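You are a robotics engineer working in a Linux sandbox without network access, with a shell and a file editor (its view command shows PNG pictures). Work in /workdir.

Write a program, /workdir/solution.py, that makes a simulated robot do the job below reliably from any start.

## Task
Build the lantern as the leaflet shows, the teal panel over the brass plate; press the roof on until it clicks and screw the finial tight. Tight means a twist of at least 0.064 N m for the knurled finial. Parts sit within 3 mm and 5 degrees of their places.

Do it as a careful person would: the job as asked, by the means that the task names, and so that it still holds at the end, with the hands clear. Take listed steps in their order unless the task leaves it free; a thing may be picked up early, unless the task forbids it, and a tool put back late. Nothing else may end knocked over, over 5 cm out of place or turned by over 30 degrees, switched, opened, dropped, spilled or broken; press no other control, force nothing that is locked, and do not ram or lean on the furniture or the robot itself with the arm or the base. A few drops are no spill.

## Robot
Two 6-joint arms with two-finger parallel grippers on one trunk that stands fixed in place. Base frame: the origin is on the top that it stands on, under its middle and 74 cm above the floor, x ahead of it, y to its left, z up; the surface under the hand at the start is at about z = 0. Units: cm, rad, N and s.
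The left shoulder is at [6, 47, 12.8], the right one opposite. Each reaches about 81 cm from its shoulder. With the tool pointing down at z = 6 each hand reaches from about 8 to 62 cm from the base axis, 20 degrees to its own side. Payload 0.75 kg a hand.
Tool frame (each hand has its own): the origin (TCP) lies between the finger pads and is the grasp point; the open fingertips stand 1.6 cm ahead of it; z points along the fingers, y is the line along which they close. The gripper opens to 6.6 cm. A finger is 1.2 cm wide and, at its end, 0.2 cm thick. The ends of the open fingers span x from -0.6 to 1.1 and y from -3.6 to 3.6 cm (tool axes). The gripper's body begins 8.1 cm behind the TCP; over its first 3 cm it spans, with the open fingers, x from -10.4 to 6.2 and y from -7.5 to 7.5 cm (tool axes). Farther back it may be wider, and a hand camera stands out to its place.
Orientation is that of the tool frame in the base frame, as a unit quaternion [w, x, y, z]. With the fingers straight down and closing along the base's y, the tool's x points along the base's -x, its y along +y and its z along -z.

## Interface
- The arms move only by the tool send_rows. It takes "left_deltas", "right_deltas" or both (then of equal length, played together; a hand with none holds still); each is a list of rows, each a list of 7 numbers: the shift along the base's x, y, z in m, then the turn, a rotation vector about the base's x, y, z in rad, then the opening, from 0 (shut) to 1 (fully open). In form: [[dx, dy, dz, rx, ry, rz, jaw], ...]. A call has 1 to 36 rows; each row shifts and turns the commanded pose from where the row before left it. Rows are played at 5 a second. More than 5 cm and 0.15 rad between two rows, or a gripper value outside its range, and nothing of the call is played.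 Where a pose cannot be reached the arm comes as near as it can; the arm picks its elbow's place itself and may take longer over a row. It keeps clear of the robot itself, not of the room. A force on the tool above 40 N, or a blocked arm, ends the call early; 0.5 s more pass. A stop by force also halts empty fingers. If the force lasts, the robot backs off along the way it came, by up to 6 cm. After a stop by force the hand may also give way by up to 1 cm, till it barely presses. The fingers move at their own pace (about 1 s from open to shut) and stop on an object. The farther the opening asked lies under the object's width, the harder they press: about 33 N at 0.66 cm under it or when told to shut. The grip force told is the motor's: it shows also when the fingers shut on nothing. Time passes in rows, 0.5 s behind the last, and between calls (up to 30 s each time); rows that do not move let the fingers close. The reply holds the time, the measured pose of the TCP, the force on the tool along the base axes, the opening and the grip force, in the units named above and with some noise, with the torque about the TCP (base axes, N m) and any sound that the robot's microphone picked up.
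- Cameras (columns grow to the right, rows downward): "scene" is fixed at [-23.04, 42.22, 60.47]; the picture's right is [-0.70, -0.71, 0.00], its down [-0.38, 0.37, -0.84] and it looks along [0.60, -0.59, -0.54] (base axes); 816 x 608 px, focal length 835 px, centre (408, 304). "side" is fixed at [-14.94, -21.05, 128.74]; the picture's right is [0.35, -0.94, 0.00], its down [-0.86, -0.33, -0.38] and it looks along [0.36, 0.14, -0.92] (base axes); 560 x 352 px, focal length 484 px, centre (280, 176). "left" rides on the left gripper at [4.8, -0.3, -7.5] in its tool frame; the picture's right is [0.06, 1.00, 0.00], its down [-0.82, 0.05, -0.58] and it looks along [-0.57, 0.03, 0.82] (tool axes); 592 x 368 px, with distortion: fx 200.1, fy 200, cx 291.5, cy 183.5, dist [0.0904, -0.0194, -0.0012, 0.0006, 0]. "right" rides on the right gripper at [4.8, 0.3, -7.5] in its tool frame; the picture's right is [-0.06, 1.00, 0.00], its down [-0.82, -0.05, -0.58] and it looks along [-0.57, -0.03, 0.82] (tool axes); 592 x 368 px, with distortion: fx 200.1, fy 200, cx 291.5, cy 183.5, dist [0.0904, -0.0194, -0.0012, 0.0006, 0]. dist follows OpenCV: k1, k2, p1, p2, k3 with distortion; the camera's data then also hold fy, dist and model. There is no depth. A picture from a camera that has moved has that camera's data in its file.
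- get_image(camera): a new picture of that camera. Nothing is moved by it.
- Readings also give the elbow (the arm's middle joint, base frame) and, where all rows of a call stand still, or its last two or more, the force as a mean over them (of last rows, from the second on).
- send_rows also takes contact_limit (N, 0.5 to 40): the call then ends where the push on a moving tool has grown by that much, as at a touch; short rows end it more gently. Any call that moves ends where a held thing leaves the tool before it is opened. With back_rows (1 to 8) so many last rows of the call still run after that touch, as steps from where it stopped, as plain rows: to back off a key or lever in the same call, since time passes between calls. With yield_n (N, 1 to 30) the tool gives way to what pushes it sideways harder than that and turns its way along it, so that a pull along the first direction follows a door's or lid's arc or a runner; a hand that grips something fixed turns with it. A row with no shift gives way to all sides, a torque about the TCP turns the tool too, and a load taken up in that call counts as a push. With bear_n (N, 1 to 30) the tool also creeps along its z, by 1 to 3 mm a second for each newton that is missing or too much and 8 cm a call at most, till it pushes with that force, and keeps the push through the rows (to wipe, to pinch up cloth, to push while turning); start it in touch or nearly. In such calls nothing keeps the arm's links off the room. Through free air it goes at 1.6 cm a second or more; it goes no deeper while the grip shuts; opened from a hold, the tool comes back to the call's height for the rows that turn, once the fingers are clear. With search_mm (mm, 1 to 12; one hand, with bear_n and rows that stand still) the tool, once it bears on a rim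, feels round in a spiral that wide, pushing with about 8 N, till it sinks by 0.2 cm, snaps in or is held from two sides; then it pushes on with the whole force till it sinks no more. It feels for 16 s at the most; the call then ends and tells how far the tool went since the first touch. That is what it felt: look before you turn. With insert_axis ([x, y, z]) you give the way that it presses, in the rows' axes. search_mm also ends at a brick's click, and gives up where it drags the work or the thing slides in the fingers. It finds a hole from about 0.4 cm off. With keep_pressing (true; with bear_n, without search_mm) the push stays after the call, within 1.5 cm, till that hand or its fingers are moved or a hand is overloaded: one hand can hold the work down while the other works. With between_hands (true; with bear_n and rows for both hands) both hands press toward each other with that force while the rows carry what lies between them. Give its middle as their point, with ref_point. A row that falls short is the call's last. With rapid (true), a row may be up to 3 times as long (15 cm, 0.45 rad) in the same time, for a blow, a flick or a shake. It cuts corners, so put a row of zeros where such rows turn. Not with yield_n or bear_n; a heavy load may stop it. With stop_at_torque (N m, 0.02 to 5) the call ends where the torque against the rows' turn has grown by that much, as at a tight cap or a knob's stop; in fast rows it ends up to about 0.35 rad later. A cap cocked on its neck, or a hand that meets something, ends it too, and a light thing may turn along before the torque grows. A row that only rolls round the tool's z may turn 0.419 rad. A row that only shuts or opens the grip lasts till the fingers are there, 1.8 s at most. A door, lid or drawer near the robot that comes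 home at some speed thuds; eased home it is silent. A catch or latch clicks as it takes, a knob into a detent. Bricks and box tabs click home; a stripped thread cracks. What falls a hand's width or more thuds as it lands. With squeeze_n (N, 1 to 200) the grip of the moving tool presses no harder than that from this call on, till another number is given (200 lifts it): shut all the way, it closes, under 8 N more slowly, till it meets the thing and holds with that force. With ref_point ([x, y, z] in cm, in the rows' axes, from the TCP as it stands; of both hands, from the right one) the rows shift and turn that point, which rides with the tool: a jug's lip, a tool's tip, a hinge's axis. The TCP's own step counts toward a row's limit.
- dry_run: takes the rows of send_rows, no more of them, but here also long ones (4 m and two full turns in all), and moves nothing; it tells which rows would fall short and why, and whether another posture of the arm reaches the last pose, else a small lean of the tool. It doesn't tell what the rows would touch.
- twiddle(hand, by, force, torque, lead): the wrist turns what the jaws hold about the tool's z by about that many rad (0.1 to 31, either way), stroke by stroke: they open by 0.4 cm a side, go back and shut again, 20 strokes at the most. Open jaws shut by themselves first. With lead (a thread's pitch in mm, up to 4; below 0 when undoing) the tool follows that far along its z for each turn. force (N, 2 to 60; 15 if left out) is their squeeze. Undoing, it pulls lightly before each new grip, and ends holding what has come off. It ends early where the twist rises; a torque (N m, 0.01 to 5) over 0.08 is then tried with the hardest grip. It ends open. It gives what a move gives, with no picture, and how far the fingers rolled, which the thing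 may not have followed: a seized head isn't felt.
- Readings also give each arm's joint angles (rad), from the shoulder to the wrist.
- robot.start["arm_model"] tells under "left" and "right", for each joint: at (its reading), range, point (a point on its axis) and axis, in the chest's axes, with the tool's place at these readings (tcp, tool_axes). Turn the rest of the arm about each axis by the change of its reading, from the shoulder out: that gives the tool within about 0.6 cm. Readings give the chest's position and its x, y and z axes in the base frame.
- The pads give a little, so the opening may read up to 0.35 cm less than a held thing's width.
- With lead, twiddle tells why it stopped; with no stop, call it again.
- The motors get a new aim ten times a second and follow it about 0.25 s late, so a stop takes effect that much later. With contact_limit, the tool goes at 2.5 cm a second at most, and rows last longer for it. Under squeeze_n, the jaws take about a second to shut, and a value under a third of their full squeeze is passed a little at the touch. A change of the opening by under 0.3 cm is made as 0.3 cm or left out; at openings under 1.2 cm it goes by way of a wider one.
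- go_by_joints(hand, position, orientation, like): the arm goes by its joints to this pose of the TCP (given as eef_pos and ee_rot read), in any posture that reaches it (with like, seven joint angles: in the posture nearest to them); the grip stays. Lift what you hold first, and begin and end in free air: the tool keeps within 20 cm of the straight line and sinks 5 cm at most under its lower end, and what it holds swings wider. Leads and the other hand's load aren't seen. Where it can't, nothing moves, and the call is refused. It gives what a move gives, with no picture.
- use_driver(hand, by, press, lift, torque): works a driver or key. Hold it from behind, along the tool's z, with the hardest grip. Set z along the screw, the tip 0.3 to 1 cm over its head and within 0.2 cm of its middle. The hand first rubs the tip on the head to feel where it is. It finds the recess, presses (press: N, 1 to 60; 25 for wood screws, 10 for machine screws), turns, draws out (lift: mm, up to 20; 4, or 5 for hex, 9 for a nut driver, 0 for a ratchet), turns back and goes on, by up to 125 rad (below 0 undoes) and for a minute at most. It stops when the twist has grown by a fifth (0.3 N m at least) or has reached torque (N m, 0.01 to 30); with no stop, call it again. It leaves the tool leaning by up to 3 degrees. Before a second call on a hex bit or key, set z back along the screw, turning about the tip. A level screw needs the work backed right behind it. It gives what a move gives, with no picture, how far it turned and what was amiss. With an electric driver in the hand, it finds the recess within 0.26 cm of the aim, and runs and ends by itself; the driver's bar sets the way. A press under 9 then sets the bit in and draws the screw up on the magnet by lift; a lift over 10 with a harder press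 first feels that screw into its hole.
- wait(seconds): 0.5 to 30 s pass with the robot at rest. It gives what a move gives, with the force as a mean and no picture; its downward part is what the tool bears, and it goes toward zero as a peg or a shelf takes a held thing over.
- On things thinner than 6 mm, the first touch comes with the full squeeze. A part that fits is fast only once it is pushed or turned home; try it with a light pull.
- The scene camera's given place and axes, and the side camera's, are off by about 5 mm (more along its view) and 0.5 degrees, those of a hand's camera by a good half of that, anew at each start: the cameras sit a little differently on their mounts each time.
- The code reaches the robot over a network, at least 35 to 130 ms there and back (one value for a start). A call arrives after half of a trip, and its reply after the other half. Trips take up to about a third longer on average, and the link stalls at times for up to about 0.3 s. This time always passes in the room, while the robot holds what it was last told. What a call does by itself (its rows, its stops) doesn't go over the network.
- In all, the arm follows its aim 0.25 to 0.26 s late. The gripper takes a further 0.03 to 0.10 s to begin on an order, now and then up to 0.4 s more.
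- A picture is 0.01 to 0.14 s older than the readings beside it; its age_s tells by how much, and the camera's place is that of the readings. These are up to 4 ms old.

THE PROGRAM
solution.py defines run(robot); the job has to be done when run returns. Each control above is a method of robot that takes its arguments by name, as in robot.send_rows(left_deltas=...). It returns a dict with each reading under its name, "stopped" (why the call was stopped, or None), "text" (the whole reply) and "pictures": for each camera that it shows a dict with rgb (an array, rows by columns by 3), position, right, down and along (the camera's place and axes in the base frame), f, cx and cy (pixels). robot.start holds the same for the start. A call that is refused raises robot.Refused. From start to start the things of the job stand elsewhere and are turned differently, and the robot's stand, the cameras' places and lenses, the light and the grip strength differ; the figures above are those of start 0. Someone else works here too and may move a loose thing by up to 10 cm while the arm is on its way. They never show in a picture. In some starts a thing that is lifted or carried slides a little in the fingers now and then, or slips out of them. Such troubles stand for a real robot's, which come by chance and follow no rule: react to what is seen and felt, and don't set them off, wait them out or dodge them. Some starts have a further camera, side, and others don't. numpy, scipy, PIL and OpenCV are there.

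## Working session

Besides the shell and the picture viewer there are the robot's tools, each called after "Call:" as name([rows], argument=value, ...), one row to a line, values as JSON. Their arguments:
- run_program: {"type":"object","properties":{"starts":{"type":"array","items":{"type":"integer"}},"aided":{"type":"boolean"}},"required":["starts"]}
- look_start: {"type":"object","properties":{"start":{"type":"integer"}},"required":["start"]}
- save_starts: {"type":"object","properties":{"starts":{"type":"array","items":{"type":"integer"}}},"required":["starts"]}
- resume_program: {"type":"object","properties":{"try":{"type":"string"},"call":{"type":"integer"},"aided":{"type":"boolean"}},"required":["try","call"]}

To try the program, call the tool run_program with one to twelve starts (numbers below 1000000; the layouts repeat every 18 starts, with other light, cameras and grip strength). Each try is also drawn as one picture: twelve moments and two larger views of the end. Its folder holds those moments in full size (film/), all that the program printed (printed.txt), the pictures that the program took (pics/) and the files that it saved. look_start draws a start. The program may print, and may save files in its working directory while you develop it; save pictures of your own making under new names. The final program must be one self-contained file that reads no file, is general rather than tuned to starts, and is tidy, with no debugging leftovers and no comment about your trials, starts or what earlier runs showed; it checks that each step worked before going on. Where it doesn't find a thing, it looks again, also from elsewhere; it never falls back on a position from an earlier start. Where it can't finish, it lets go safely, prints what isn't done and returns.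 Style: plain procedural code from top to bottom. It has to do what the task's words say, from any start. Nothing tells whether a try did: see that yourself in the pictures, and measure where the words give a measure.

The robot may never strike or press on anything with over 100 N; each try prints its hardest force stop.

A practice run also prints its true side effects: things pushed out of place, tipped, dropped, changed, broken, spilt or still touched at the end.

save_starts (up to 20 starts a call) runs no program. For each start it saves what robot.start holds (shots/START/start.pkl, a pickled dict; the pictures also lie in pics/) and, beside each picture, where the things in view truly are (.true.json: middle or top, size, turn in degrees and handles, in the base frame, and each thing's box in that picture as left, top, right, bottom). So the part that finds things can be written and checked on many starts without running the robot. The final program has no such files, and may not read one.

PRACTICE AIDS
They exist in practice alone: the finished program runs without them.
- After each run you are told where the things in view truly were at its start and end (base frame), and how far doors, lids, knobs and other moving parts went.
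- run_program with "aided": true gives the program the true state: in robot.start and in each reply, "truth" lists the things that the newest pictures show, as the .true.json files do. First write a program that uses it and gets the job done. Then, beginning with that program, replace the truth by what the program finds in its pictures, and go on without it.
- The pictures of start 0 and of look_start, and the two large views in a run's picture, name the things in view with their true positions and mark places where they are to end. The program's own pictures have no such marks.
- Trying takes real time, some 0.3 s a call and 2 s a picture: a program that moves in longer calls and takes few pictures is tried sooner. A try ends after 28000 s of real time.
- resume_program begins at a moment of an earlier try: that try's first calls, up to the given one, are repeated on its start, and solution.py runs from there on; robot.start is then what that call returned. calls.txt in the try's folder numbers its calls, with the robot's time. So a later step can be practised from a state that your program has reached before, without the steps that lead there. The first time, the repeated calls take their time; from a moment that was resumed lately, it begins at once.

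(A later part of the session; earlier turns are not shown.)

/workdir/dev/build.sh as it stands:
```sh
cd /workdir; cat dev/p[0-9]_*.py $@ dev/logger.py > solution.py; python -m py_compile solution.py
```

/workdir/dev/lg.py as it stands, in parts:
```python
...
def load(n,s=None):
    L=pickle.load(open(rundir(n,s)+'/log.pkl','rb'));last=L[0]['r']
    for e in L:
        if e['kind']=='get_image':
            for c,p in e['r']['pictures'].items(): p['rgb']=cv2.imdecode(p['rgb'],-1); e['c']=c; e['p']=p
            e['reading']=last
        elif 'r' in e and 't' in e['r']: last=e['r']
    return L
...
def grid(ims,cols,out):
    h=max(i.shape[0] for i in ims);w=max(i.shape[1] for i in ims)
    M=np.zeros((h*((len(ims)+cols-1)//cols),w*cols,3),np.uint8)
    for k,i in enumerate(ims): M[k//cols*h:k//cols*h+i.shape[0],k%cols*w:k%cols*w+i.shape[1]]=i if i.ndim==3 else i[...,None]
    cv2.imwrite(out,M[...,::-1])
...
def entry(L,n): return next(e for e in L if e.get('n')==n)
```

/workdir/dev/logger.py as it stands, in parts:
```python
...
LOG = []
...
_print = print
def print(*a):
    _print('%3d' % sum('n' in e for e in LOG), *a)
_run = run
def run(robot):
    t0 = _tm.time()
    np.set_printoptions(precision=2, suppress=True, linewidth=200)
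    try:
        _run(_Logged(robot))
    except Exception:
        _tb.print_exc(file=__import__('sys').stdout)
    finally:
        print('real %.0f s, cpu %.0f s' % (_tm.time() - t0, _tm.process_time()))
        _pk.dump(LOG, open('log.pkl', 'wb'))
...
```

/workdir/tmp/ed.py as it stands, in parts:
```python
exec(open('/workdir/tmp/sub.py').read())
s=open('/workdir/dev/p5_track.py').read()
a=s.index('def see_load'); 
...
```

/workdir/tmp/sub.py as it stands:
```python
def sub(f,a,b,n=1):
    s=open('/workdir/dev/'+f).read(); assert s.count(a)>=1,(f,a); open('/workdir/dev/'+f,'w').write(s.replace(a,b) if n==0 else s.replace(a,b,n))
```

Call:
run_program(starts=[11,12,13,14,15,16], aided=true)

```text
start 11: the program ran to its end; ended at 191 s after 141 calls; force stops 0; side effects: lan teal is still touched; picture: runs/026_start11/film.png
truly, at the start (base frame, cm): lantern frame middle [34.3, -5.1, 4.8], turned 171.0 degrees; teal lantern panel middle [38.0, 20.4, 4.5], turned -90.0 degrees; pink lantern panel middle [27.7, 20.5, 4.5], turned -90.0 degrees; brown lantern panel middle [42.7, 20.3, 4.5], turned -90.0 degrees; gold lantern panel middle [32.7, 20.4, 4.5], turned -90.0 degrees; battery candle middle [27.1, -24.9, 3.9], turned -84.0 degrees; lantern roof middle [37.8, -30.9, 3.2], turned -84.0 degrees; knurled finial middle [27.5, -33.9, 2.1], turned -84.0 degrees; panel tray middle [35.4, 20.4, 0.9], turned -90.0 degrees; lantern tray middle [33.2, -30.3, 0.6], turned -84.0 degrees; fretwork lantern leaflet middle [60.7, -4.4, 13.3], turned -90.0 degrees
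truly, at the end (base frame, cm): lantern frame middle [19.8, 2.2, 4.8], turned 149.0 degrees; teal lantern panel middle [21.9, 4.6, 14.6], turned -35.0 degrees; pink lantern panel middle [27.7, 20.5, 4.5], turned -90.0 degrees; brown lantern panel middle [42.7, 20.3, 4.5], turned -90.0 degrees; gold lantern panel middle [32.7, 20.4, 4.5], turned -90.0 degrees; battery candle middle [19.7, 2.2, 5.0], turned -21.0 degrees; lantern roof middle [37.8, -30.9, 3.2], turned -84.0 degrees; knurled finial middle [27.5, -33.9, 2.1], turned -84.0 degrees; lantern tray middle [33.2, -30.3, 0.6], turned -84.0 degrees; panel tray middle [35.4, 20.4, 0.9], turned -90.0 degrees; fretwork lantern leaflet middle [60.7, -4.4, 13.3], turned -90.0 degrees
0.01 6.83] T(0.51 -3.40) z9.9 y0 t8 F[19.9, 1.3] 136 t0
 72   lower [-0.09 -0.03  0.26] T(0.44 -3.33) z9.3 y-1 t8 F[19.9, 1.3] 136 t0
 74   lower [-0.35 -0.01  1.75] T(-0.03 -3.26) z9.0 y-3 t7 F[20.2, 1.2] 138 t5
 80   hover 2 True [-0.1   0.02  0.13] grip [-0.19  0.01  6.79] T(0.39 -3.28) z10.2 y0 t9 F[19.9, 1.5] 138 t0
 82   lower [0.13 0.03 0.07] T(0.60 -3.36) z9.1 y0 t8 F[19.9, 1.5] 138 t0
 84   lower [-0.18  0.01  1.68] T(-0.04 -3.20) z9.0 y-4 t7 F[20.2, 1.5] 142 t4
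 90   hover 2 True [-0.09  0.07  0.15] grip [-0.93 -0.02  6.67] T(0.51 -3.41) z10.4 y0 t6 F[19.9, 1.7] 142 t0
 92   lower [0.05 0.01 0.36] T(0.65 -3.43) z9.6 y0 t6 F[19.9, 1.7] 142 t0
 96   hover 1 True [0.02 0.05 0.21] grip [-0.93 -0.02  6.68] T(0.65 -3.43) z10.5 y-1 t6 F[19.9, 1.7] 142 t0
 98   lower [ 0.1  -0.09  0.38] T(0.65 -3.43) z9.6 y0 t5 F[19.9, 1.7] 142 t0
104   hover 2 True [-0.09  0.03  0.1 ] grip [-0.82 -0.01  6.7 ] T(0.51 -3.41) z10.4 y-1 t6 F[19.9, 1.7] 142 t0
106   lower [ 0.52 -0.06  0.59] T(0.65 -3.43) z9.6 y0 t4 F[19.9, 1.7] 142 t1
110   hover 1 True [ 0.02 -0.02  0.09] grip [-0.25  0.    6.7 ] T(0.43 -3.47) z10.2 y0 t9 F[19.9, 1.7] 142 t0
112   lower [ 0.01 -0.07 -0.04] T(0.57 -3.49) z9.0 y0 t9 F[19.9, 1.7] 142 t0
114   lower [-0.42  0.02  1.67] T(-0.07 -3.22) z8.9 y-3 t8 F[20.2, 1.7] 145 t5
118   hover 1 True [-0.1   0.03  0.22] grip [-1.21 -0.01  6.59] T(0.55 -3.40) z10.6 y-1 t5 F[19.9, 1.9] 145 t0
120   lower [-0.04 -0.02  0.31] T(0.69 -3.42) z9.6 y0 t4 F[19.9, 1.9] 145 t0
122   lower [-0.12  0.02  0.62] T(0.11 -3.47) z7.7 y0 t21 F[19.3, 2.3] 145 t8
124   lower [-0.98 -0.08  1.85] T(-0.31 -3.39) z7.2 y-1 t28 F[19.6, 2.2] 145 t4
136   hover 5 True [-0.04  0.04  0.19] grip [1.71 0.05 5.97] T(0.43 -3.33) z10.4 y-1 t6 F[19.9, 2.0] 146 t0
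138   lower [0.08 0.02 0.06] T(0.43 -3.33) z9.2 y-1 t6 F[19.9, 2.0] 146 t0
140   lower [-0.37  0.09  1.77] T(-0.20 -3.16) z9.1 y-4 t6 F[20.2, 2.0] 149 t6
Traceback (most recent call last):
  File "solution.py", line 1137, in run
    _run(_Logged(robot))
    ~~~~^^^^^^^^^^^^^^^^
  File "solution.py", line 1097, in run
    build_in(name, fit_panel, front @ turn(z=90 * n))
    ~~~~~~~~^^^^^^^^^^^^^^^^^^^^^^^^^^^^^^^^^^^^^^^^^
  File "solution.py", line 1078, in build_in
    fit_part(hand, *arguments)
    ~~~~~~~~^^^^^^^^^^^^^^^^^^
  File "solution.py", line 976, in fit_panel
    raise Trouble(f"the {ARM[hand]['load']} panel doesn't go into its grooves")
<run_path>.Trouble: the teal panel doesn't go into its grooves
141 real 150 s, cpu 19 s

start 12: the program ran to its end; ended at 256 s after 180 calls; force stops 0; side effects: none; picture: runs/026_start12/film.png
truly, at the start (base frame, cm): lantern frame middle [27.4, -4.4, 4.8], turned 71.0 degrees; teal lantern panel middle [36.5, 24.6, 4.5], turned -88.0 degrees; pink lantern panel middle [26.3, 24.3, 4.5], turned -88.0 degrees; brown lantern panel middle [41.2, 24.7, 4.5], turned -88.0 degrees; gold lantern panel middle [31.2, 24.4, 4.5], turned -88.0 degrees; battery candle middle [27.3, -23.4, 3.9], turned -90.0 degrees; lantern roof middle [37.3, -30.3, 3.2], turned -90.0 degrees; knurled finial middle [26.8, -32.4, 2.1], turned -90.0 degrees; panel tray middle [33.9, 24.5, 0.9], turned -88.0 degrees; lantern tray middle [32.8, -29.3, 0.6], turned -90.0 degrees; fretwork lantern leaflet middle [59.7, -0.1, 13.3], turned -89.0 degrees; pink t-shirt middle [31.5, 50.7, 2.2], its own corners (two of the hem, then the upper outer ends) [[33.8, 45.6, 0.3], [30.9, 51.1, 0.2], [37.7, 53.9, 0.1], [20.0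, 46.3, 0.2]], the middle of its top edge [28.0, 55.2, 0.2], 22% lying open
truly, at the end (base frame, cm): lantern frame middle [19.1, 0.9, 4.8], turned 43.0 degrees; teal lantern panel middle [21.3, -1.6, 5.6], turned 43.0 degrees; pink lantern panel middle [21.5, 3.3, 5.6], turned -47.0 degrees; brown lantern panel middle [41.3, 24.7, 4.5], turned -88.0 degrees; gold lantern panel middle [31.3, 24.4, 4.5], turned -88.0 degrees; battery candle middle [19.0, 1.0, 5.0], turned -46.0 degrees; lantern roof middle [37.3, -30.3, 3.2], turned -90.0 degrees; knurled finial middle [26.8, -32.4, 2.1], turned -90.0 degrees; pink t-shirt middle [31.5, 50.7, 2.2], its own corners (two of the hem, then the upper outer ends) [[33.8, 45.6, 0.3], [30.9, 51.1, 0.2], [37.7, 53.9, 0.1], [20.0, 46.3, 0.2]], the middle of its top edge [28.0, 55.2, 0.2], 22% lying open; lantern tray middle [32.8, -29.3, 0.6], turned -90.0 degrees; panel tray middle [33.9, 24.5, 0.9], turned -88.0 degrees
0.    4.35] T(-0.21 0.07) z2.4 y1 t0 F[19.0, 1.1] 44 t0
 56   lower [0.12 0.19 0.47] T(0.14 0.29) z2.0 y1 t1 F[19.0, 1.1] 44 t0
 62   hover 2 True [-0.03  0.1   0.22] grip [0.3  0.   4.36] T(-0.14 0.14) z2.7 y1 t0 F[19.0, 1.1] 44 t0
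 64   lower [0.   0.15 0.42] T(-0.07 0.21) z2.0 y1 t1 F[19.0, 1.1] 44 t0
 66   hover 0 True [0.08 0.07 0.05] grip [0.32 0.   4.35] T(0.07 0.07) z2.5 y1 t1 F[19.0, 1.1] 44 t0
 68   lower [-0.02 -0.06  0.14] T(-0.14 -0.00) z1.7 y1 t1 F[19.0, 1.1] 44 t0
 71   left candle [-0.    0.    0.01] [0.79 1.  ] T(-0.00 0.00) z1.6 y2 t0 F[19.0, 1.1] 44 t0
 84 teal attempt 1 off [ 0.05 -0.    0.14] width 0.19
 91   hover 2 True [0.17 0.   0.22] grip [ 0.46 -0.    6.85] T(-0.72 -3.34) z10.3 y0 t8 F[19.0, 1.1] 44 t0
 93   lower [-0.32  0.04 -0.48] T(-0.51 -3.40) z8.8 y0 t9 F[19.0, 1.1] 44 t0
105   hover 5 True [ 0.03  0.17 -0.04] grip [0.46 0.01 6.85] T(-0.50 -3.54) z10.1 y0 t8 F[19.0, 1.1] 44 t0
107   lower [0.13 0.02 0.2 ] T(-0.65 -3.41) z9.2 y0 t8 F[19.0, 1.1] 44 t0
109   lower [ 0.05 -0.06  0.2 ] T(-0.02 -3.40) z7.8 y1 t1 F[18.9, 0.9] 43 t0
111   lower [ 0.07 -0.08  0.28] T(-0.02 -3.40) z5.9 y1 t1 F[18.9, 1.0] 43 t0
113   lower [0.02 0.1  0.38] T(-0.02 -3.40) z1.9 y0 t1 F[19.0, 1.0] 43 t0
116   left teal [ 0.   -0.02  0.  ] [1.   0.32] T(-0.09 -3.47) z1.6 y0 t0 F[19.0, 1.0] 43 t0
123 pink attempt 0 off [ 0.08 -0.    0.11] width 0.19
128   hover 1 True [-0.02  0.05 -0.03] grip [ 0.29 -0.01  6.9 ] T(3.46 0.33) z10.0 y0 t7 F[19.0, 1.0] 43 t0
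130   lower [-0.06 -0.03 -0.36] T(3.38 0.40) z8.7 y0 t6 F[19.0, 0.9] 43 t0
132   lower [-0.19 -0.12 -0.01] T(3.40 -0.08) z7.3 y-1 t3 F[19.0, 1.1] 44 t0
134   lower [-0.19 -0.15 -0.1 ] T(3.47 -0.09) z5.2 y0 t2 F[19.1, 1.0] 43 t1
136   lower [-0.11 -0.    0.23] T(3.40 -0.02) z1.6 y0 t1 F[19.1, 0.9] 43 t1
140   left pink [-0.    0.   -0.02] [1.   0.35] T(3.39 0.12) z1.6 y0 t0 F[19.1, 0.9] 43 t0
Traceback (most recent call last):
  File "solution.py", line 1137, in run
    _run(_Logged(robot))
    ~~~~^^^^^^^^^^^^^^^^
  File "solution.py", line 1097, in run
    build_in(name, fit_panel, front @ turn(z=90 * n))
    ~~~~~~~~^^^^^^^^^^^^^^^^^^^^^^^^^^^^^^^^^^^^^^^^^
  File "solution.py", line 1075, in build_in
    hand = take(name, "left" if name in PANELS else "right")
  File "solution.py", line 795, in take
    find(name, hand)
    ~~~~^^^^^^^^^^^^
  File "solution.py", line 734, in find
    raise Trouble(f"the {name} isn't to be found")
<run_path>.Trouble: the brown isn't to be found
180 real 179 s, cpu 28 s

start 13: the program ran to its end; ended at 173 s after 141 calls; force stops 0; side effects: lan teal is still touched; picture: runs/026_start13/film.png
truly, at the start (base frame, cm): lantern frame middle [27.1, 4.7, 4.8], turned 167.0 degrees; teal lantern panel middle [36.6, 26.3, 4.5], turned -82.0 degrees; pink lantern panel middle [26.4, 24.9, 4.5], turned -82.0 degrees; brown lantern panel middle [41.2, 27.0, 4.5], turned -82.0 degrees; gold lantern panel middle [31.3, 25.6, 4.5], turned -82.0 degrees; battery candle middle [27.9, -14.6, 3.9], turned -87.0 degrees; lantern roof middle [38.2, -21.1, 3.2], turned -87.0 degrees; knurled finial middle [27.8, -23.6, 2.1], turned -87.0 degrees; lantern tray middle [33.7, -20.3, 0.6], turned -87.0 degrees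; panel tray middle [33.9, 26.0, 0.9], turned -82.0 degrees; fretwork lantern leaflet middle [60.9, 3.5, 13.3], turned -88.0 degrees
truly, at the end (base frame, cm): lantern frame middle [21.1, 1.8, 4.8], turned 129.0 degrees; teal lantern panel middle [23.3, 3.7, 15.3], turned -40.0 degrees; pink lantern panel middle [26.4, 24.9, 4.5], turned -82.0 degrees; brown lantern panel middle [41.2, 27.0, 4.5], turned -82.0 degrees; gold lantern panel middle [31.3, 25.6, 4.5], turned -82.0 degrees; battery candle middle [21.1, 1.8, 5.0], turned -52.0 degrees; lantern roof middle [38.2, -21.1, 3.2], turned -87.0 degrees; knurled finial middle [27.8, -23.6, 2.1], turned -87.0 degrees; lantern tray middle [33.7, -20.3, 0.6], turned -87.0 degrees; panel tray middle [33.9, 26.0, 0.9], turned -82.0 degrees; fretwork lantern leaflet middle [60.9, 3.5, 13.3], turned -88.0 degrees
 lower [ 0.08 -0.04 -0.01] T(0.54 -3.37) z9.0 y-1 t8 F[19.5, 1.0] 139 t0
 72   lower [-0.01  0.03  1.67] T(0.22 -3.29) z8.9 y-3 t8 F[19.7, 1.0] 141 t4
 76   hover 1 True [ 0.02 -0.02 -0.03] grip [-1.11  0.02  6.27] T(0.57 -3.40) z10.1 y0 t7 F[19.5, 1.2] 141 t0
 78   lower [ 0.11 -0.03 -0.08] T(0.51 -3.41) z9.0 y-1 t8 F[19.5, 1.2] 142 t0
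 80   lower [-0.06 -0.1   1.62] T(0.10 -3.10) z9.0 y-4 t7 F[19.8, 1.4] 145 t4
 84   hover 1 True [-0.07 -0.01  0.01] grip [-1.84  0.02  6.01] T(0.55 -3.40) z10.3 y0 t6 F[19.5, 1.5] 145 t0
 86   lower [ 0.06 -0.03  0.36] T(0.75 -3.51) z9.6 y0 t5 F[19.5, 1.5] 145 t0
 90   hover 1 True [ 0.04 -0.07  0.07] grip [-1.84  0.02  6.01] T(0.61 -3.48) z10.4 y1 t6 F[19.5, 1.5] 145 t0
 92   lower [ 0.05  0.   -0.13] T(0.49 -3.41) z9.1 y-1 t6 F[19.5, 1.6] 146 t1
 94   lower [-0.11  0.06  1.62] T(0.07 -3.22) z9.1 y-4 t6 F[19.8, 1.7] 149 t4
106   hover 5 True [-0.09 -0.12 -0.06] grip [0.34 0.15 6.29] T(-0.10 -3.33) z9.7 y1 t37 F[19.5, 1.9] 149 t0
108   lower [ 0.05  0.01 -0.09] T(-0.07 -3.19) z8.6 y1 t36 F[19.5, 1.9] 149 t0
110   lower [-0.04 -0.07  0.55] T(-0.19 -3.38) z7.5 y1 t31 F[19.7, 1.7] 149 t3
112   lower [-0.04  0.09  1.89] T(-0.05 -3.41) z7.0 y1 t39 F[20.0, 1.5] 149 t7
124   hover 5 True [ 0.04 -0.04  0.04] grip [0.73 0.09 6.47] T(-0.17 -3.42) z10.5 y0 t49 F[19.9, 1.9] 145 t0
126   lower [-0.09 -0.03 -0.08] T(-0.23 -3.33) z9.3 y0 t49 F[19.9, 1.9] 145 t0
128   lower [-0.11 -0.06  0.33] T(-0.47 -3.43) z7.7 y1 t41 F[19.9, 1.8] 144 t1
130   lower [-0.24  0.01  1.53] T(-0.25 -3.40) z7.0 y1 t44 F[20.4, 1.5] 144 t7
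134   hover 1 True [ 0.   -0.03  0.2 ] grip [0.8  0.1  6.49] T(-0.24 -3.39) z10.8 y2 t52 F[20.3, 1.9] 139 t0
136   lower [-0.06  0.01 -0.31] T(-0.30 -3.31) z9.3 y1 t52 F[20.3, 1.9] 139 t0
138   lower [-0.16  0.05  0.27] T(-0.52 -3.37) z7.7 y1 t44 F[20.4, 1.8] 139 t1
140   lower [-0.44  0.03  1.45] T(-0.38 -3.38) z7.0 y0 t45 F[20.8, 1.4] 139 t8
Traceback (most recent call last):
  File "solution.py", line 1137, in run
    _run(_Logged(robot))
    ~~~~^^^^^^^^^^^^^^^^
  File "solution.py", line 1097, in run
    build_in(name, fit_panel, front @ turn(z=90 * n))
    ~~~~~~~~^^^^^^^^^^^^^^^^^^^^^^^^^^^^^^^^^^^^^^^^^
  File "solution.py", line 1078, in build_in
    fit_part(hand, *arguments)
    ~~~~~~~~^^^^^^^^^^^^^^^^^^
  File "solution.py", line 976, in fit_panel
    raise Trouble(f"the {ARM[hand]['load']} panel doesn't go into its grooves")
<run_path>.Trouble: the teal panel doesn't go into its grooves
141 real 141 s, cpu 18 s

start 14: the program ran to its end; ended at 144 s after 84 calls; force stops 0; side effects: lan candle is still touched; picture: runs/026_start14/film.png
truly, at the start (base frame, cm): lantern frame middle [32.9, -5.5, 4.8], turned -173.0 degrees; teal lantern panel middle [37.0, 15.7, 4.5], turned -94.0 degrees; pink lantern panel middle [26.8, 16.4, 4.5], turned -94.0 degrees; brown lantern panel middle [41.7, 15.4, 4.5], turned -94.0 degrees; gold lantern panel middle [31.8, 16.0, 4.5], turned -94.0 degrees; battery candle middle [26.1, -26.8, 3.9], turned -79.0 degrees; lantern roof middle [37.2, -31.8, 3.2], turned -79.0 degrees; knurled finial middle [27.3, -35.7, 2.1], turned -79.0 degrees; panel tray middle [34.4, 15.9, 0.9], turned -94.0 degrees; lantern tray middle [32.6, -31.6, 0.6], turned -79.0 degrees; fretwork lantern leaflet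 middle [61.4, -4.0, 13.3], turned -90.0 degrees
truly, at the end (base frame, cm): lantern frame middle [18.9, 1.1, 5.3], turned -134.0 degrees; teal lantern panel middle [37.0, 15.7, 4.5], turned -94.0 degrees; pink lantern panel middle [26.8, 16.4, 4.5], turned -94.0 degrees; brown lantern panel middle [41.7, 15.4, 4.5], turned -94.0 degrees; gold lantern panel middle [31.8, 16.0, 4.5], turned -94.0 degrees; battery candle middle [33.1, -42.8, 22.8], turned 9.0 degrees; lantern roof middle [37.2, -31.8, 3.2], turned -79.0 degrees; knurled finial middle [27.3, -35.7, 2.1], turned -79.0 degrees; lantern tray middle [32.6, -31.6, 0.6], turned -79.0 degrees; panel tray middle [34.4, 15.9, 0.9], turned -94.0 degrees; pink t-shirt middle [31.5, 50.7, 2.2], its own corners (two of the hem, then the upper outer ends) [[33.8, 45.6, 0.3], [30.9, 51.1, 0.2], [37.7, 53.9, 0.1], [20.0, 46.3, 0.2]], the middle of its top edge [28.0, 55.2, 0.2], 22% lying open
 11 frame attempt 1 off [-0.03  0.   -0.05] width 1.37
 43 frame at [18.33  1.04 -0.  ] 45.4 True
 61 candle attempt 0 off [ 0.04 -0.    0.03] width 3.64
 64 frame lost
Traceback (most recent call last):
  File "solution.py", line 1137, in run
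    _run(_Logged(robot))
    ~~~~^^^^^^^^^^^^^^^^
  File "solution.py", line 1095, in run
    build_in("candle", fit_candle)
    ~~~~~~~~^^^^^^^^^^^^^^^^^^^^^^
  File "solution.py", line 1078, in build_in
    fit_part(hand, *arguments)
    ~~~~~~~~^^^^^^^^^^^^^^^^^^
  File "solution.py", line 947, in fit_candle
    frame = hover(hand, raised(seat, 9.2), 0.3)
  File "solution.py", line 901, in hover
    frame = see_frame(hand, picture)
  File "solution.py", line 891, in see_frame
    raise Trouble("the frame isn't to be found")
<run_path>.Trouble: the frame isn't to be found
 84 real 115 s, cpu 33 s

start 15: the program ran to its end; ended at 18 s after 6 calls; force stops 0; side effects: none; picture: runs/026_start15/film.png
truly, at the start (base frame, cm): lantern frame middle [26.7, 2.4, 4.8], turned 145.0 degrees; teal lantern panel middle [37.2, 23.9, 4.5], turned -91.0 degrees; pink lantern panel middle [26.9, 24.1, 4.5], turned -91.0 degrees; brown lantern panel middle [41.9, 23.9, 4.5], turned -91.0 degrees; gold lantern panel middle [31.9, 24.0, 4.5], turned -91.0 degrees; battery candle middle [27.1, -13.0, 3.9], turned -90.0 degrees; lantern roof middle [37.1, -20.0, 3.2], turned -90.0 degrees; knurled finial middle [26.6, -22.0, 2.1], turned -90.0 degrees; lantern tray middle [32.6, -19.0, 0.6], turned -90.0 degrees; fretwork lantern leaflet middle [59.5, 2.5, 13.3], turned -92.0 degrees; panel tray middle [34.5, 24.0, 0.9], turned -91.0 degrees
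truly, at the end (base frame, cm): lantern frame middle [26.7, 2.4, 4.8], turned 145.0 degrees; teal lantern panel middle [37.2, 23.9, 4.5], turned -91.0 degrees; pink lantern panel middle [26.9, 24.1, 4.5], turned -91.0 degrees; brown lantern panel middle [41.9, 23.9, 4.5], turned -91.0 degrees; gold lantern panel middle [31.9, 24.0, 4.5], turned -91.0 degrees; battery candle middle [27.1, -13.0, 3.9], turned -90.0 degrees; lantern roof middle [37.1, -20.0, 3.2], turned -90.0 degrees; knurled finial middle [26.6, -22.0, 2.1], turned -90.0 degrees; panel tray middle [34.5, 24.0, 0.9], turned -91.0 degrees; lantern tray middle [32.6, -19.0, 0.6], turned -90.0 degrees; pink t-shirt middle [31.5, 60.7, 2.2], its own corners (two of the hem, then the upper outer ends) [[33.8, 55.6, 0.3], [30.9, 61.1, 0.2], [37.7, 63.9, 0.1], [20.0, 56.3, 0.2]], the middle of its top edge [28.0, 65.2, 0.2], 22% lying open
  6    [call 6 send_rows stopped: stopped in row 7 (right hand): the arm was blocked (upper arm on something outside); the commanded pose is now the measured one]
  6    [call 6: the right upper arm leant on something, up to 87 N]
  6    [call 6: hardest press of base, trunk or arm so far: 86 N]
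  6    [call 6: stops so far: 1]
  6    [call 6: stopped in row 7 (right hand): the arm was blocked (upper arm on something outside); the commanded pose is now the measured one]
Traceback (most recent call last):
  File "solution.py", line 1137, in run
    _run(_Logged(robot))
    ~~~~^^^^^^^^^^^^^^^^
  File "solution.py", line 1094, in run
    front = find_plate(set_frame())
                       ~~~~~~~~~^^
  File "solution.py", line 843, in set_frame
    hand = take("frame", "right")
  File "solution.py", line 795, in take
    find(name, hand)
    ~~~~^^^^^^^^^^^^
  File "solution.py", line 733, in find
    if not (look_around(hand, name) or look_around(other(hand), name)):
            ~~~~~~~~~~~^^^^^^^^^^^^
  File "solution.py", line 721, in look_around
    travel(hand, view)
    ~~~~~~^^^^^^^^^^^^
  File "solution.py", line 698, in travel
    raise Trouble(f"the {hand} arm was stopped on its way")
<run_path>.Trouble: the right arm was stopped on its way
  6 real 15 s, cpu 7 s

start 16: the program ran to its end; ended at 357 s after 247 calls; force stops 0; side effects: lan gold is still touched; picture: runs/026_start16/film.png
truly, at the start (base frame, cm): lantern frame middle [30.1, -1.8, 4.8], turned -4.0 degrees; teal lantern panel middle [38.0, 21.5, 4.5], turned -90.0 degrees; pink lantern panel middle [27.7, 21.5, 4.5], turned -90.0 degrees; brown lantern panel middle [42.7, 21.4, 4.5], turned -90.0 degrees; gold lantern panel middle [32.7, 21.5, 4.5], turned -90.0 degrees; battery candle middle [26.7, -23.4, 3.9], turned -91.0 degrees; lantern roof middle [36.6, -30.6, 3.2], turned -91.0 degrees; knurled finial middle [26.1, -32.4, 2.1], turned -91.0 degrees; panel tray middle [35.4, 21.5, 0.9], turned -90.0 degrees; lantern tray middle [32.1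, -29.5, 0.6], turned -91.0 degrees; fretwork lantern leaflet middle [60.4, -4.5, 13.3], turned -90.0 degrees; pink t-shirt middle [31.5, 50.7, 2.2], its own corners (two of the hem, then the upper outer ends) [[33.8, 45.7, 0.3], [30.9, 51.1, 0.2], [37.7, 54.0, 0.1], [20.0, 46.3, 0.2]], the middle of its top edge [28.0, 55.2, 0.2], 22% lying open
truly, at the end (base frame, cm): lantern frame middle [17.5, 0.7, 4.8], turned -27.0 degrees; teal lantern panel middle [16.0, -2.3, 5.6], turned -27.0 degrees; pink lantern panel middle [20.5, -0.8, 5.6], turned 63.0 degrees; brown lantern panel middle [19.1, 3.8, 5.6], turned -27.0 degrees; gold lantern panel middle [14.5, 2.1, 14.6], turned 62.0 degrees; battery candle middle [17.5, 0.7, 5.0], turned -31.0 degrees; lantern roof middle [36.6, -30.6, 3.2], turned -91.0 degrees; knurled finial middle [26.1, -32.4, 2.1], turned -91.0 degrees; lantern tray middle [32.1, -29.5, 0.6], turned -91.0 degrees; panel tray middle [35.4, 21.5, 0.9], turned -90.0 degrees
) z9.4 y-5 t3 F[18.4, 1.0] -38 t0
156   hover 1 True [0.02 0.   0.16] grip [-0.01  0.03  6.83] T(-3.39 -0.37) z10.2 y0 t8 F[18.4, 1.0] -38 t0
158   lower [ 0.1  -0.   -0.14] T(-3.33 -0.45) z8.9 y0 t9 F[18.4, 1.0] -38 t0
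160   lower [0.77 0.12 1.47] T(-3.30 -0.30) z8.9 y-4 t7 F[18.3, 1.0] -34 t1
172   hover 5 True [ 0.02 -0.01 -0.18] grip [-1.17  0.01  6.62] T(-3.41 -0.49) z10.1 y0 t6 F[18.3, 0.9] -34 t0
174   lower [-0.18 -0.11 -0.05] T(-3.46 -0.41) z9.1 y0 t6 F[18.3, 0.9] -34 t0
180   hover 2 True [0.05 0.05 0.02] grip [-1.24  0.    6.61] T(-3.39 -0.61) z10.3 y0 t5 F[18.1, 0.9] -36 t0
182   lower [ 0.15 -0.02  0.4 ] T(-3.47 -0.67) z9.6 y-1 t5 F[18.1, 0.8] -36 t1
186   hover 1 True [-0.01 -0.    0.08] grip [-1.18  0.    6.62] T(-3.45 -0.53) z10.4 y0 t6 F[18.1, 0.9] -36 t0
188   lower [0.04 0.11 0.29] T(-3.37 -0.47) z9.4 y0 t5 F[18.1, 0.8] -36 t1
190   lower [0.64 0.15 1.58] T(-3.30 -0.24) z9.2 y-4 t4 F[17.9, 0.8] -33 t0
192 frame lost
205   hover 5 True [ 0.06 -0.07  0.07] grip [-1.9   0.01  6.35] T(-3.45 -0.57) z10.3 y0 t6 F[17.9, 0.8] -33 t0
207   lower [-0.13 -0.05 -0.08] T(-3.33 -0.38) z9.2 y0 t7 F[17.9, 0.8] -33 t0
209   lower [0.59 0.15 1.71] T(-3.26 -0.04) z9.4 y-5 t2 F[17.7, 0.6] -28 t0
213 frame lost
222   hover 2 True [-0.16 -0.03 -0.07] grip [-1.82  0.02  6.5 ] T(-3.53 -0.18) z10.2 y-1 t13 F[17.7, 0.6] -28 t0
224   lower [0.13 0.12 0.32] T(-3.39 -0.44) z9.4 y0 t12 F[17.7, 0.6] -28 t0
226   lower [0.08 0.04 0.27] T(-3.53 -0.18) z7.9 y-1 t4 F[17.7, 0.6] -28 t0
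228   lower [0.36 0.11 0.99] T(-3.35 -0.08) z6.6 y0 t3 F[17.6, 0.6] -28 t1
240   hover 5 True [0.02 0.03 0.07] grip [-1.72  0.02  6.54] T(-3.39 -0.44) z10.1 y0 t13 F[17.6, 0.7] -28 t0
242   lower [ 0.11 -0.04  0.14] T(-3.39 -0.44) z9.2 y0 t13 F[17.6, 0.7] -28 t0
244   lower [0.24 0.07 0.41] T(-3.39 -0.22) z8.0 y0 t5 F[17.6, 0.6] -28 t0
246   lower [0.45 0.05 0.97] T(-3.48 -0.27) z6.6 y0 t4 F[17.6, 0.6] -28 t1
Traceback (most recent call last):
  File "solution.py", line 1137, in run
    _run(_Logged(robot))
    ~~~~^^^^^^^^^^^^^^^^
  File "solution.py", line 1097, in run
    build_in(name, fit_panel, front @ turn(z=90 * n))
    ~~~~~~~~^^^^^^^^^^^^^^^^^^^^^^^^^^^^^^^^^^^^^^^^^
  File "solution.py", line 1078, in build_in
    fit_part(hand, *arguments)
    ~~~~~~~~^^^^^^^^^^^^^^^^^^
  File "solution.py", line 976, in fit_panel
    raise Trouble(f"the {ARM[hand]['load']} panel doesn't go into its grooves")
<run_path>.Trouble: the gold panel doesn't go into its grooves
247 real 282 s, cpu 36 s
```

```bash
cd /workdir && python - <<'E'
exec(open('tmp/sub.py').read())
sub('logger.py','''    _print('%3d' % sum('n' in e for e in LOG), *a)''','''    with open('dbg.txt', 'a') as f: _print('%3d' % sum('n' in e for e in LOG), *a, file=f)''')
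sub('logger.py','''    except Exception:
        _tb.print_exc(file=__import__('sys').stdout)''','''    except Exception as e:
        _tb.print_exc(file=open('dbg.txt', 'a')); _print(repr(e))''')
sub('logger.py',"        print('real","        _print('real")
E
```

```text
(no output)
```

View /workdir/runs/026_start15/film.png

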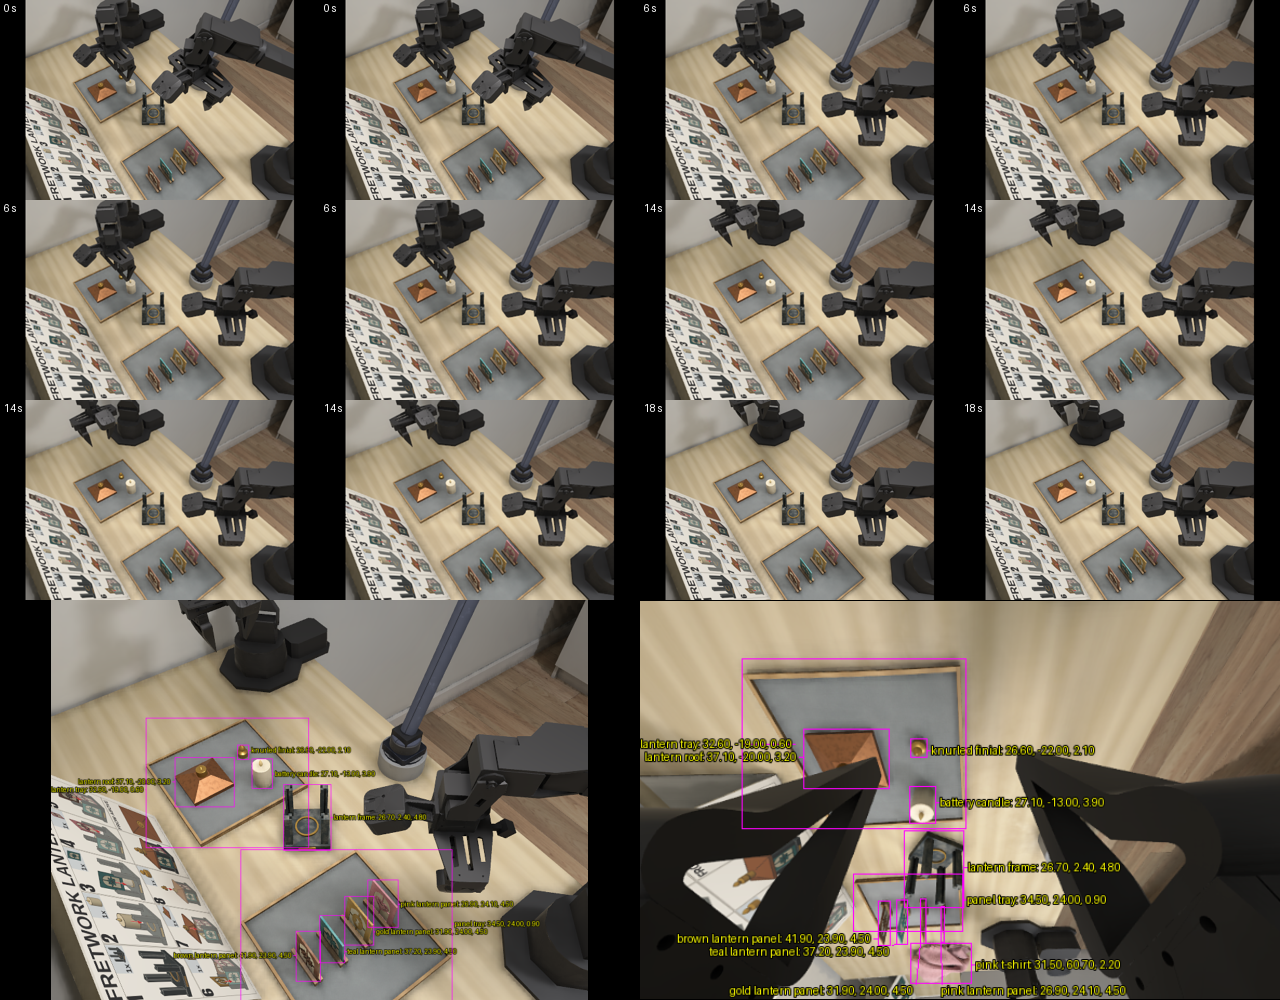

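```bash
cd /workdir && python - <<'E'
import sys; sys.path.insert(0,'dev')
from lg import *
L=load(26,15)
for e in L:
    r=e['r']
    if 't' in r: print(e.get('n'),e.get('where',[''])[-4:-1],r['right_eef_pos'],r['right_joint angles'],r['right_elbow'])
m=L[0]['r']['arm_model']['right']
print({k:np.round(v,2).tolist() for k,v in m.items() if k in('range','point','at')})
for s in (11,12,13,14,16):
    L=load(26,s)
    for h in ('left','right'):
        R=[e['r'] for e in L if 't' in e['r']]
        i=np.argmin([r[h+'_joint angles'][1] for r in R]); print(s,h,R[i][h+'_eef_pos'],R[i][h+'_joint angles'][1],R[i][h+'_elbow'])
E
```

```text
None [] [35.18, -4.42, 23.01] [0.97, 0.719, 0.0, 0.457, 0.0, 1.981, 0.969] [19.69, -26.99, 31.5]
1 ['park', 'travel', 'move'] [35.19, -4.4, 23.03] [0.97, 0.721, 0.0, 0.452, 0.0, 1.983, 0.967] [19.71, -26.99, 31.38]
2 ['look_around', 'travel', 'move'] [20.03, -22.03, 23.72] [1.063, -0.243, 0.0, 1.801, -0.005, 1.58, -0.506] [5.3, -48.19, 43.4]
4 ['look_around', 'travel', 'move'] [32.95, -21.96, 23.95] [0.75, 0.031, 0.0, 1.496, -0.003, 1.62, -0.824] [11.01, -42.3, 42.6]
6 ['look_around', 'travel', 'move'] [22.4, -30.32, 23.43] [0.798, -0.396, 0.0, 1.948, -0.003, 1.616, -0.77] [1.7, -51.41, 42.8]
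{'at': [0.97, 0.72, 0.0, 0.46, 0.0, 1.98, 0.97], 'range': [[-3.05, 3.05], [-1.82, 1.22], [0.0, 0.0], [0.03, 3.11], [-3.05, 3.05], [-1.83, 2.2], [-3.05, 3.05]], 'point': [[6.0, -47.0, -4.8], [6.0, -47.0, 0.0], [6.0, -47.0, 0.0], [19.7, -27.0, 18.65], [30.14, -11.77, 26.35], [35.36, -4.16, 30.19], [35.26, -4.29, 19.72]]}
11 left [23.72, 29.93, 23.49] -0.372 [2.08, 50.59, 42.87]
11 right [23.59, -29.68, 24.08] -0.386 [1.69, -50.8, 42.8]
12 left [19.74, 41.77, 23.8] -0.695 [-7.6, 52.39, 39.7]
12 right [19.62, -41.8, 23.96] -0.707 [-8.11, -52.1, 39.5]
13 left [23.31, 29.67, 24.44] -0.368 [2.08, 50.5, 42.89]
13 right [24.39, -29.63, 23.91] -0.368 [2.29, -50.62, 42.91]
14 left [24.4, 30.22, 23.55] -0.396 [1.7, 51.32, 42.8]
14 right [20.28, -42.39, 24.03] -0.696 [-7.7, -52.31, 39.59]
16 left [24.07, 29.93, 23.82] -0.365 [2.32, 50.5, 43.0]
16 right [23.62, -30.15, 24.13] -0.372 [2.1, -50.61, 42.89]
```

View /workdir/runs/026_start14/film.png

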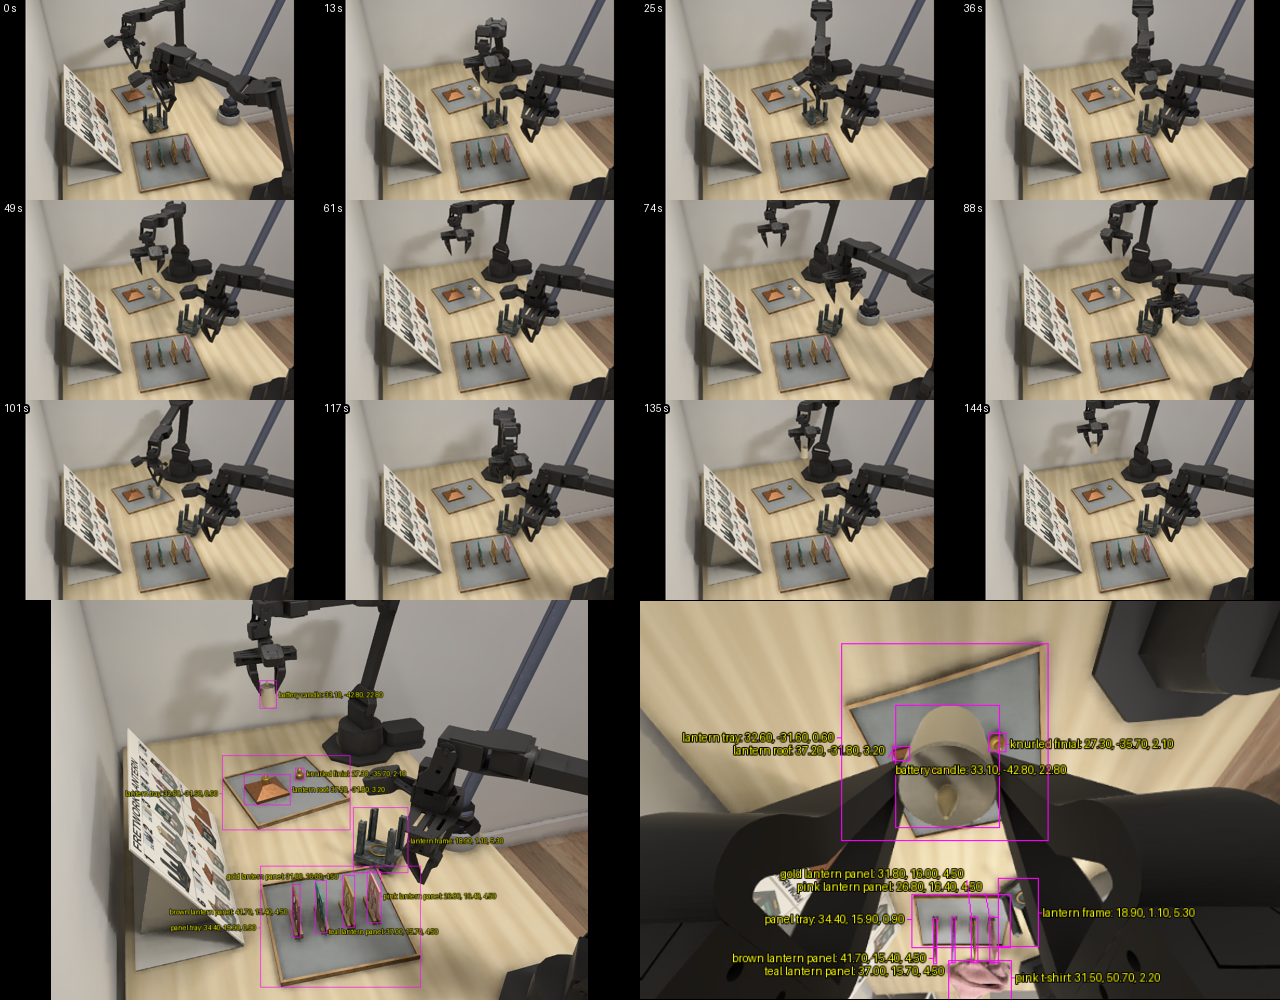

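```bash
cd /workdir && python - <<'E'
import sys; sys.path.insert(0,'dev')
from lg import *
L=load(26,14)
for e in L:
    if e['kind']=='get_image' and e['n']<66:
        T={t['name']:t for t in e['r']['truth']}
        f=T.get('lantern frame')
        print(e['n'],e['c'],e['where'][-4:-2],f and (f['centre'],f['yaw'],f['tilt'],f['foot_top_z']))
print([ (t['name'],t['centre'],t['size'],t['yaw']) for t in L[0]['r']['truth'] if 'tray' in t['name']])
grid([entry(L,n)['p']['rgb'] for n in (20,43,50,64) if 'p' in entry(L,n)],2,'tmp/a.png')
E
```

```text
3 right ['set_frame', 'take'] ([25.9, -5.7, 4.8], -173.0, 0, [0.0, 9.6])
5 right ['take', 'find'] ([23.7, -5.8, 4.8], -172.0, 0, [0.0, 9.6])
7 right ['set_frame', 'take'] ([23.7, -5.8, 4.8], -172.0, 0, [0.0, 9.6])
9 right ['set_frame', 'take'] ([23.7, -5.8, 4.8], -172.0, 0, [0.0, 9.6])
19 right ['run', 'set_frame'] ([18.9, 1.1, 5.3], -134.0, 7, [-0.1, 10.6])
21 right ['set_frame', 'find'] ([18.9, 1.1, 5.3], -134.0, 7, [-0.1, 10.6])
23 right ['set_frame', 'find'] ([18.9, 1.1, 5.3], -134.0, 7, [-0.1, 10.6])
25 right ['set_frame', 'find'] ([18.9, 1.1, 5.3], -134.0, 7, [-0.1, 10.6])
27 right ['set_frame', 'find'] ([18.9, 1.1, 5.3], -134.0, 7, [-0.1, 10.6])
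29 right ['set_frame', 'find'] ([18.9, 1.1, 5.3], -134.0, 7, [-0.1, 10.6])
31 right ['set_frame', 'find'] ([18.9, 1.1, 5.3], -134.0, 7, [-0.1, 10.6])
33 right ['set_frame', 'find'] ([18.9, 1.1, 5.3], -134.0, 7, [-0.1, 10.6])
35 right ['set_frame', 'find'] ([18.9, 1.1, 5.3], -134.0, 7, [-0.1, 10.6])
37 right ['set_frame', 'find'] ([18.9, 1.1, 5.3], -134.0, 7, [-0.1, 10.6])
39 right ['set_frame', 'find'] ([18.9, 1.1, 5.3], -134.0, 7, [-0.1, 10.6])
41 left ['set_frame', 'find'] ([18.9, 1.1, 5.3], -134.0, 7, [-0.1, 10.6])
43 left ['set_frame', 'find'] ([18.9, 1.1, 5.3], -134.0, 7, [-0.1, 10.6])
46 right ['run', 'find_plate'] ([18.9, 1.1, 5.3], -134.0, 7, [-0.1, 10.6])
49 left ['run', 'find_plate'] ([18.9, 1.1, 5.3], -134.0, 7, [-0.1, 10.6])
52 right ['take', 'find'] ([18.9, 1.1, 5.3], -134.0, 7, [-0.1, 10.6])
54 right ['take', 'find'] ([18.9, 1.1, 5.3], -134.0, 7, [-0.1, 10.6])
56 right ['build_in', 'take'] ([18.9, 1.1, 5.3], -134.0, 7, [-0.1, 10.6])
58 right ['build_in', 'take'] ([18.9, 1.1, 5.3], -134.0, 7, [-0.1, 10.6])
64 right ['build_in', 'fit_candle'] ([18.9, 1.1, 5.3], -134.0, 7, [-0.1, 10.6])
[('panel tray', [34.4, 15.9, 0.9], [25.0, 25.0, 1.8], -94.0), ('lantern tray', [32.6, -31.6, 0.6], [25.0, 25.0, 1.1], -79.0)]
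```

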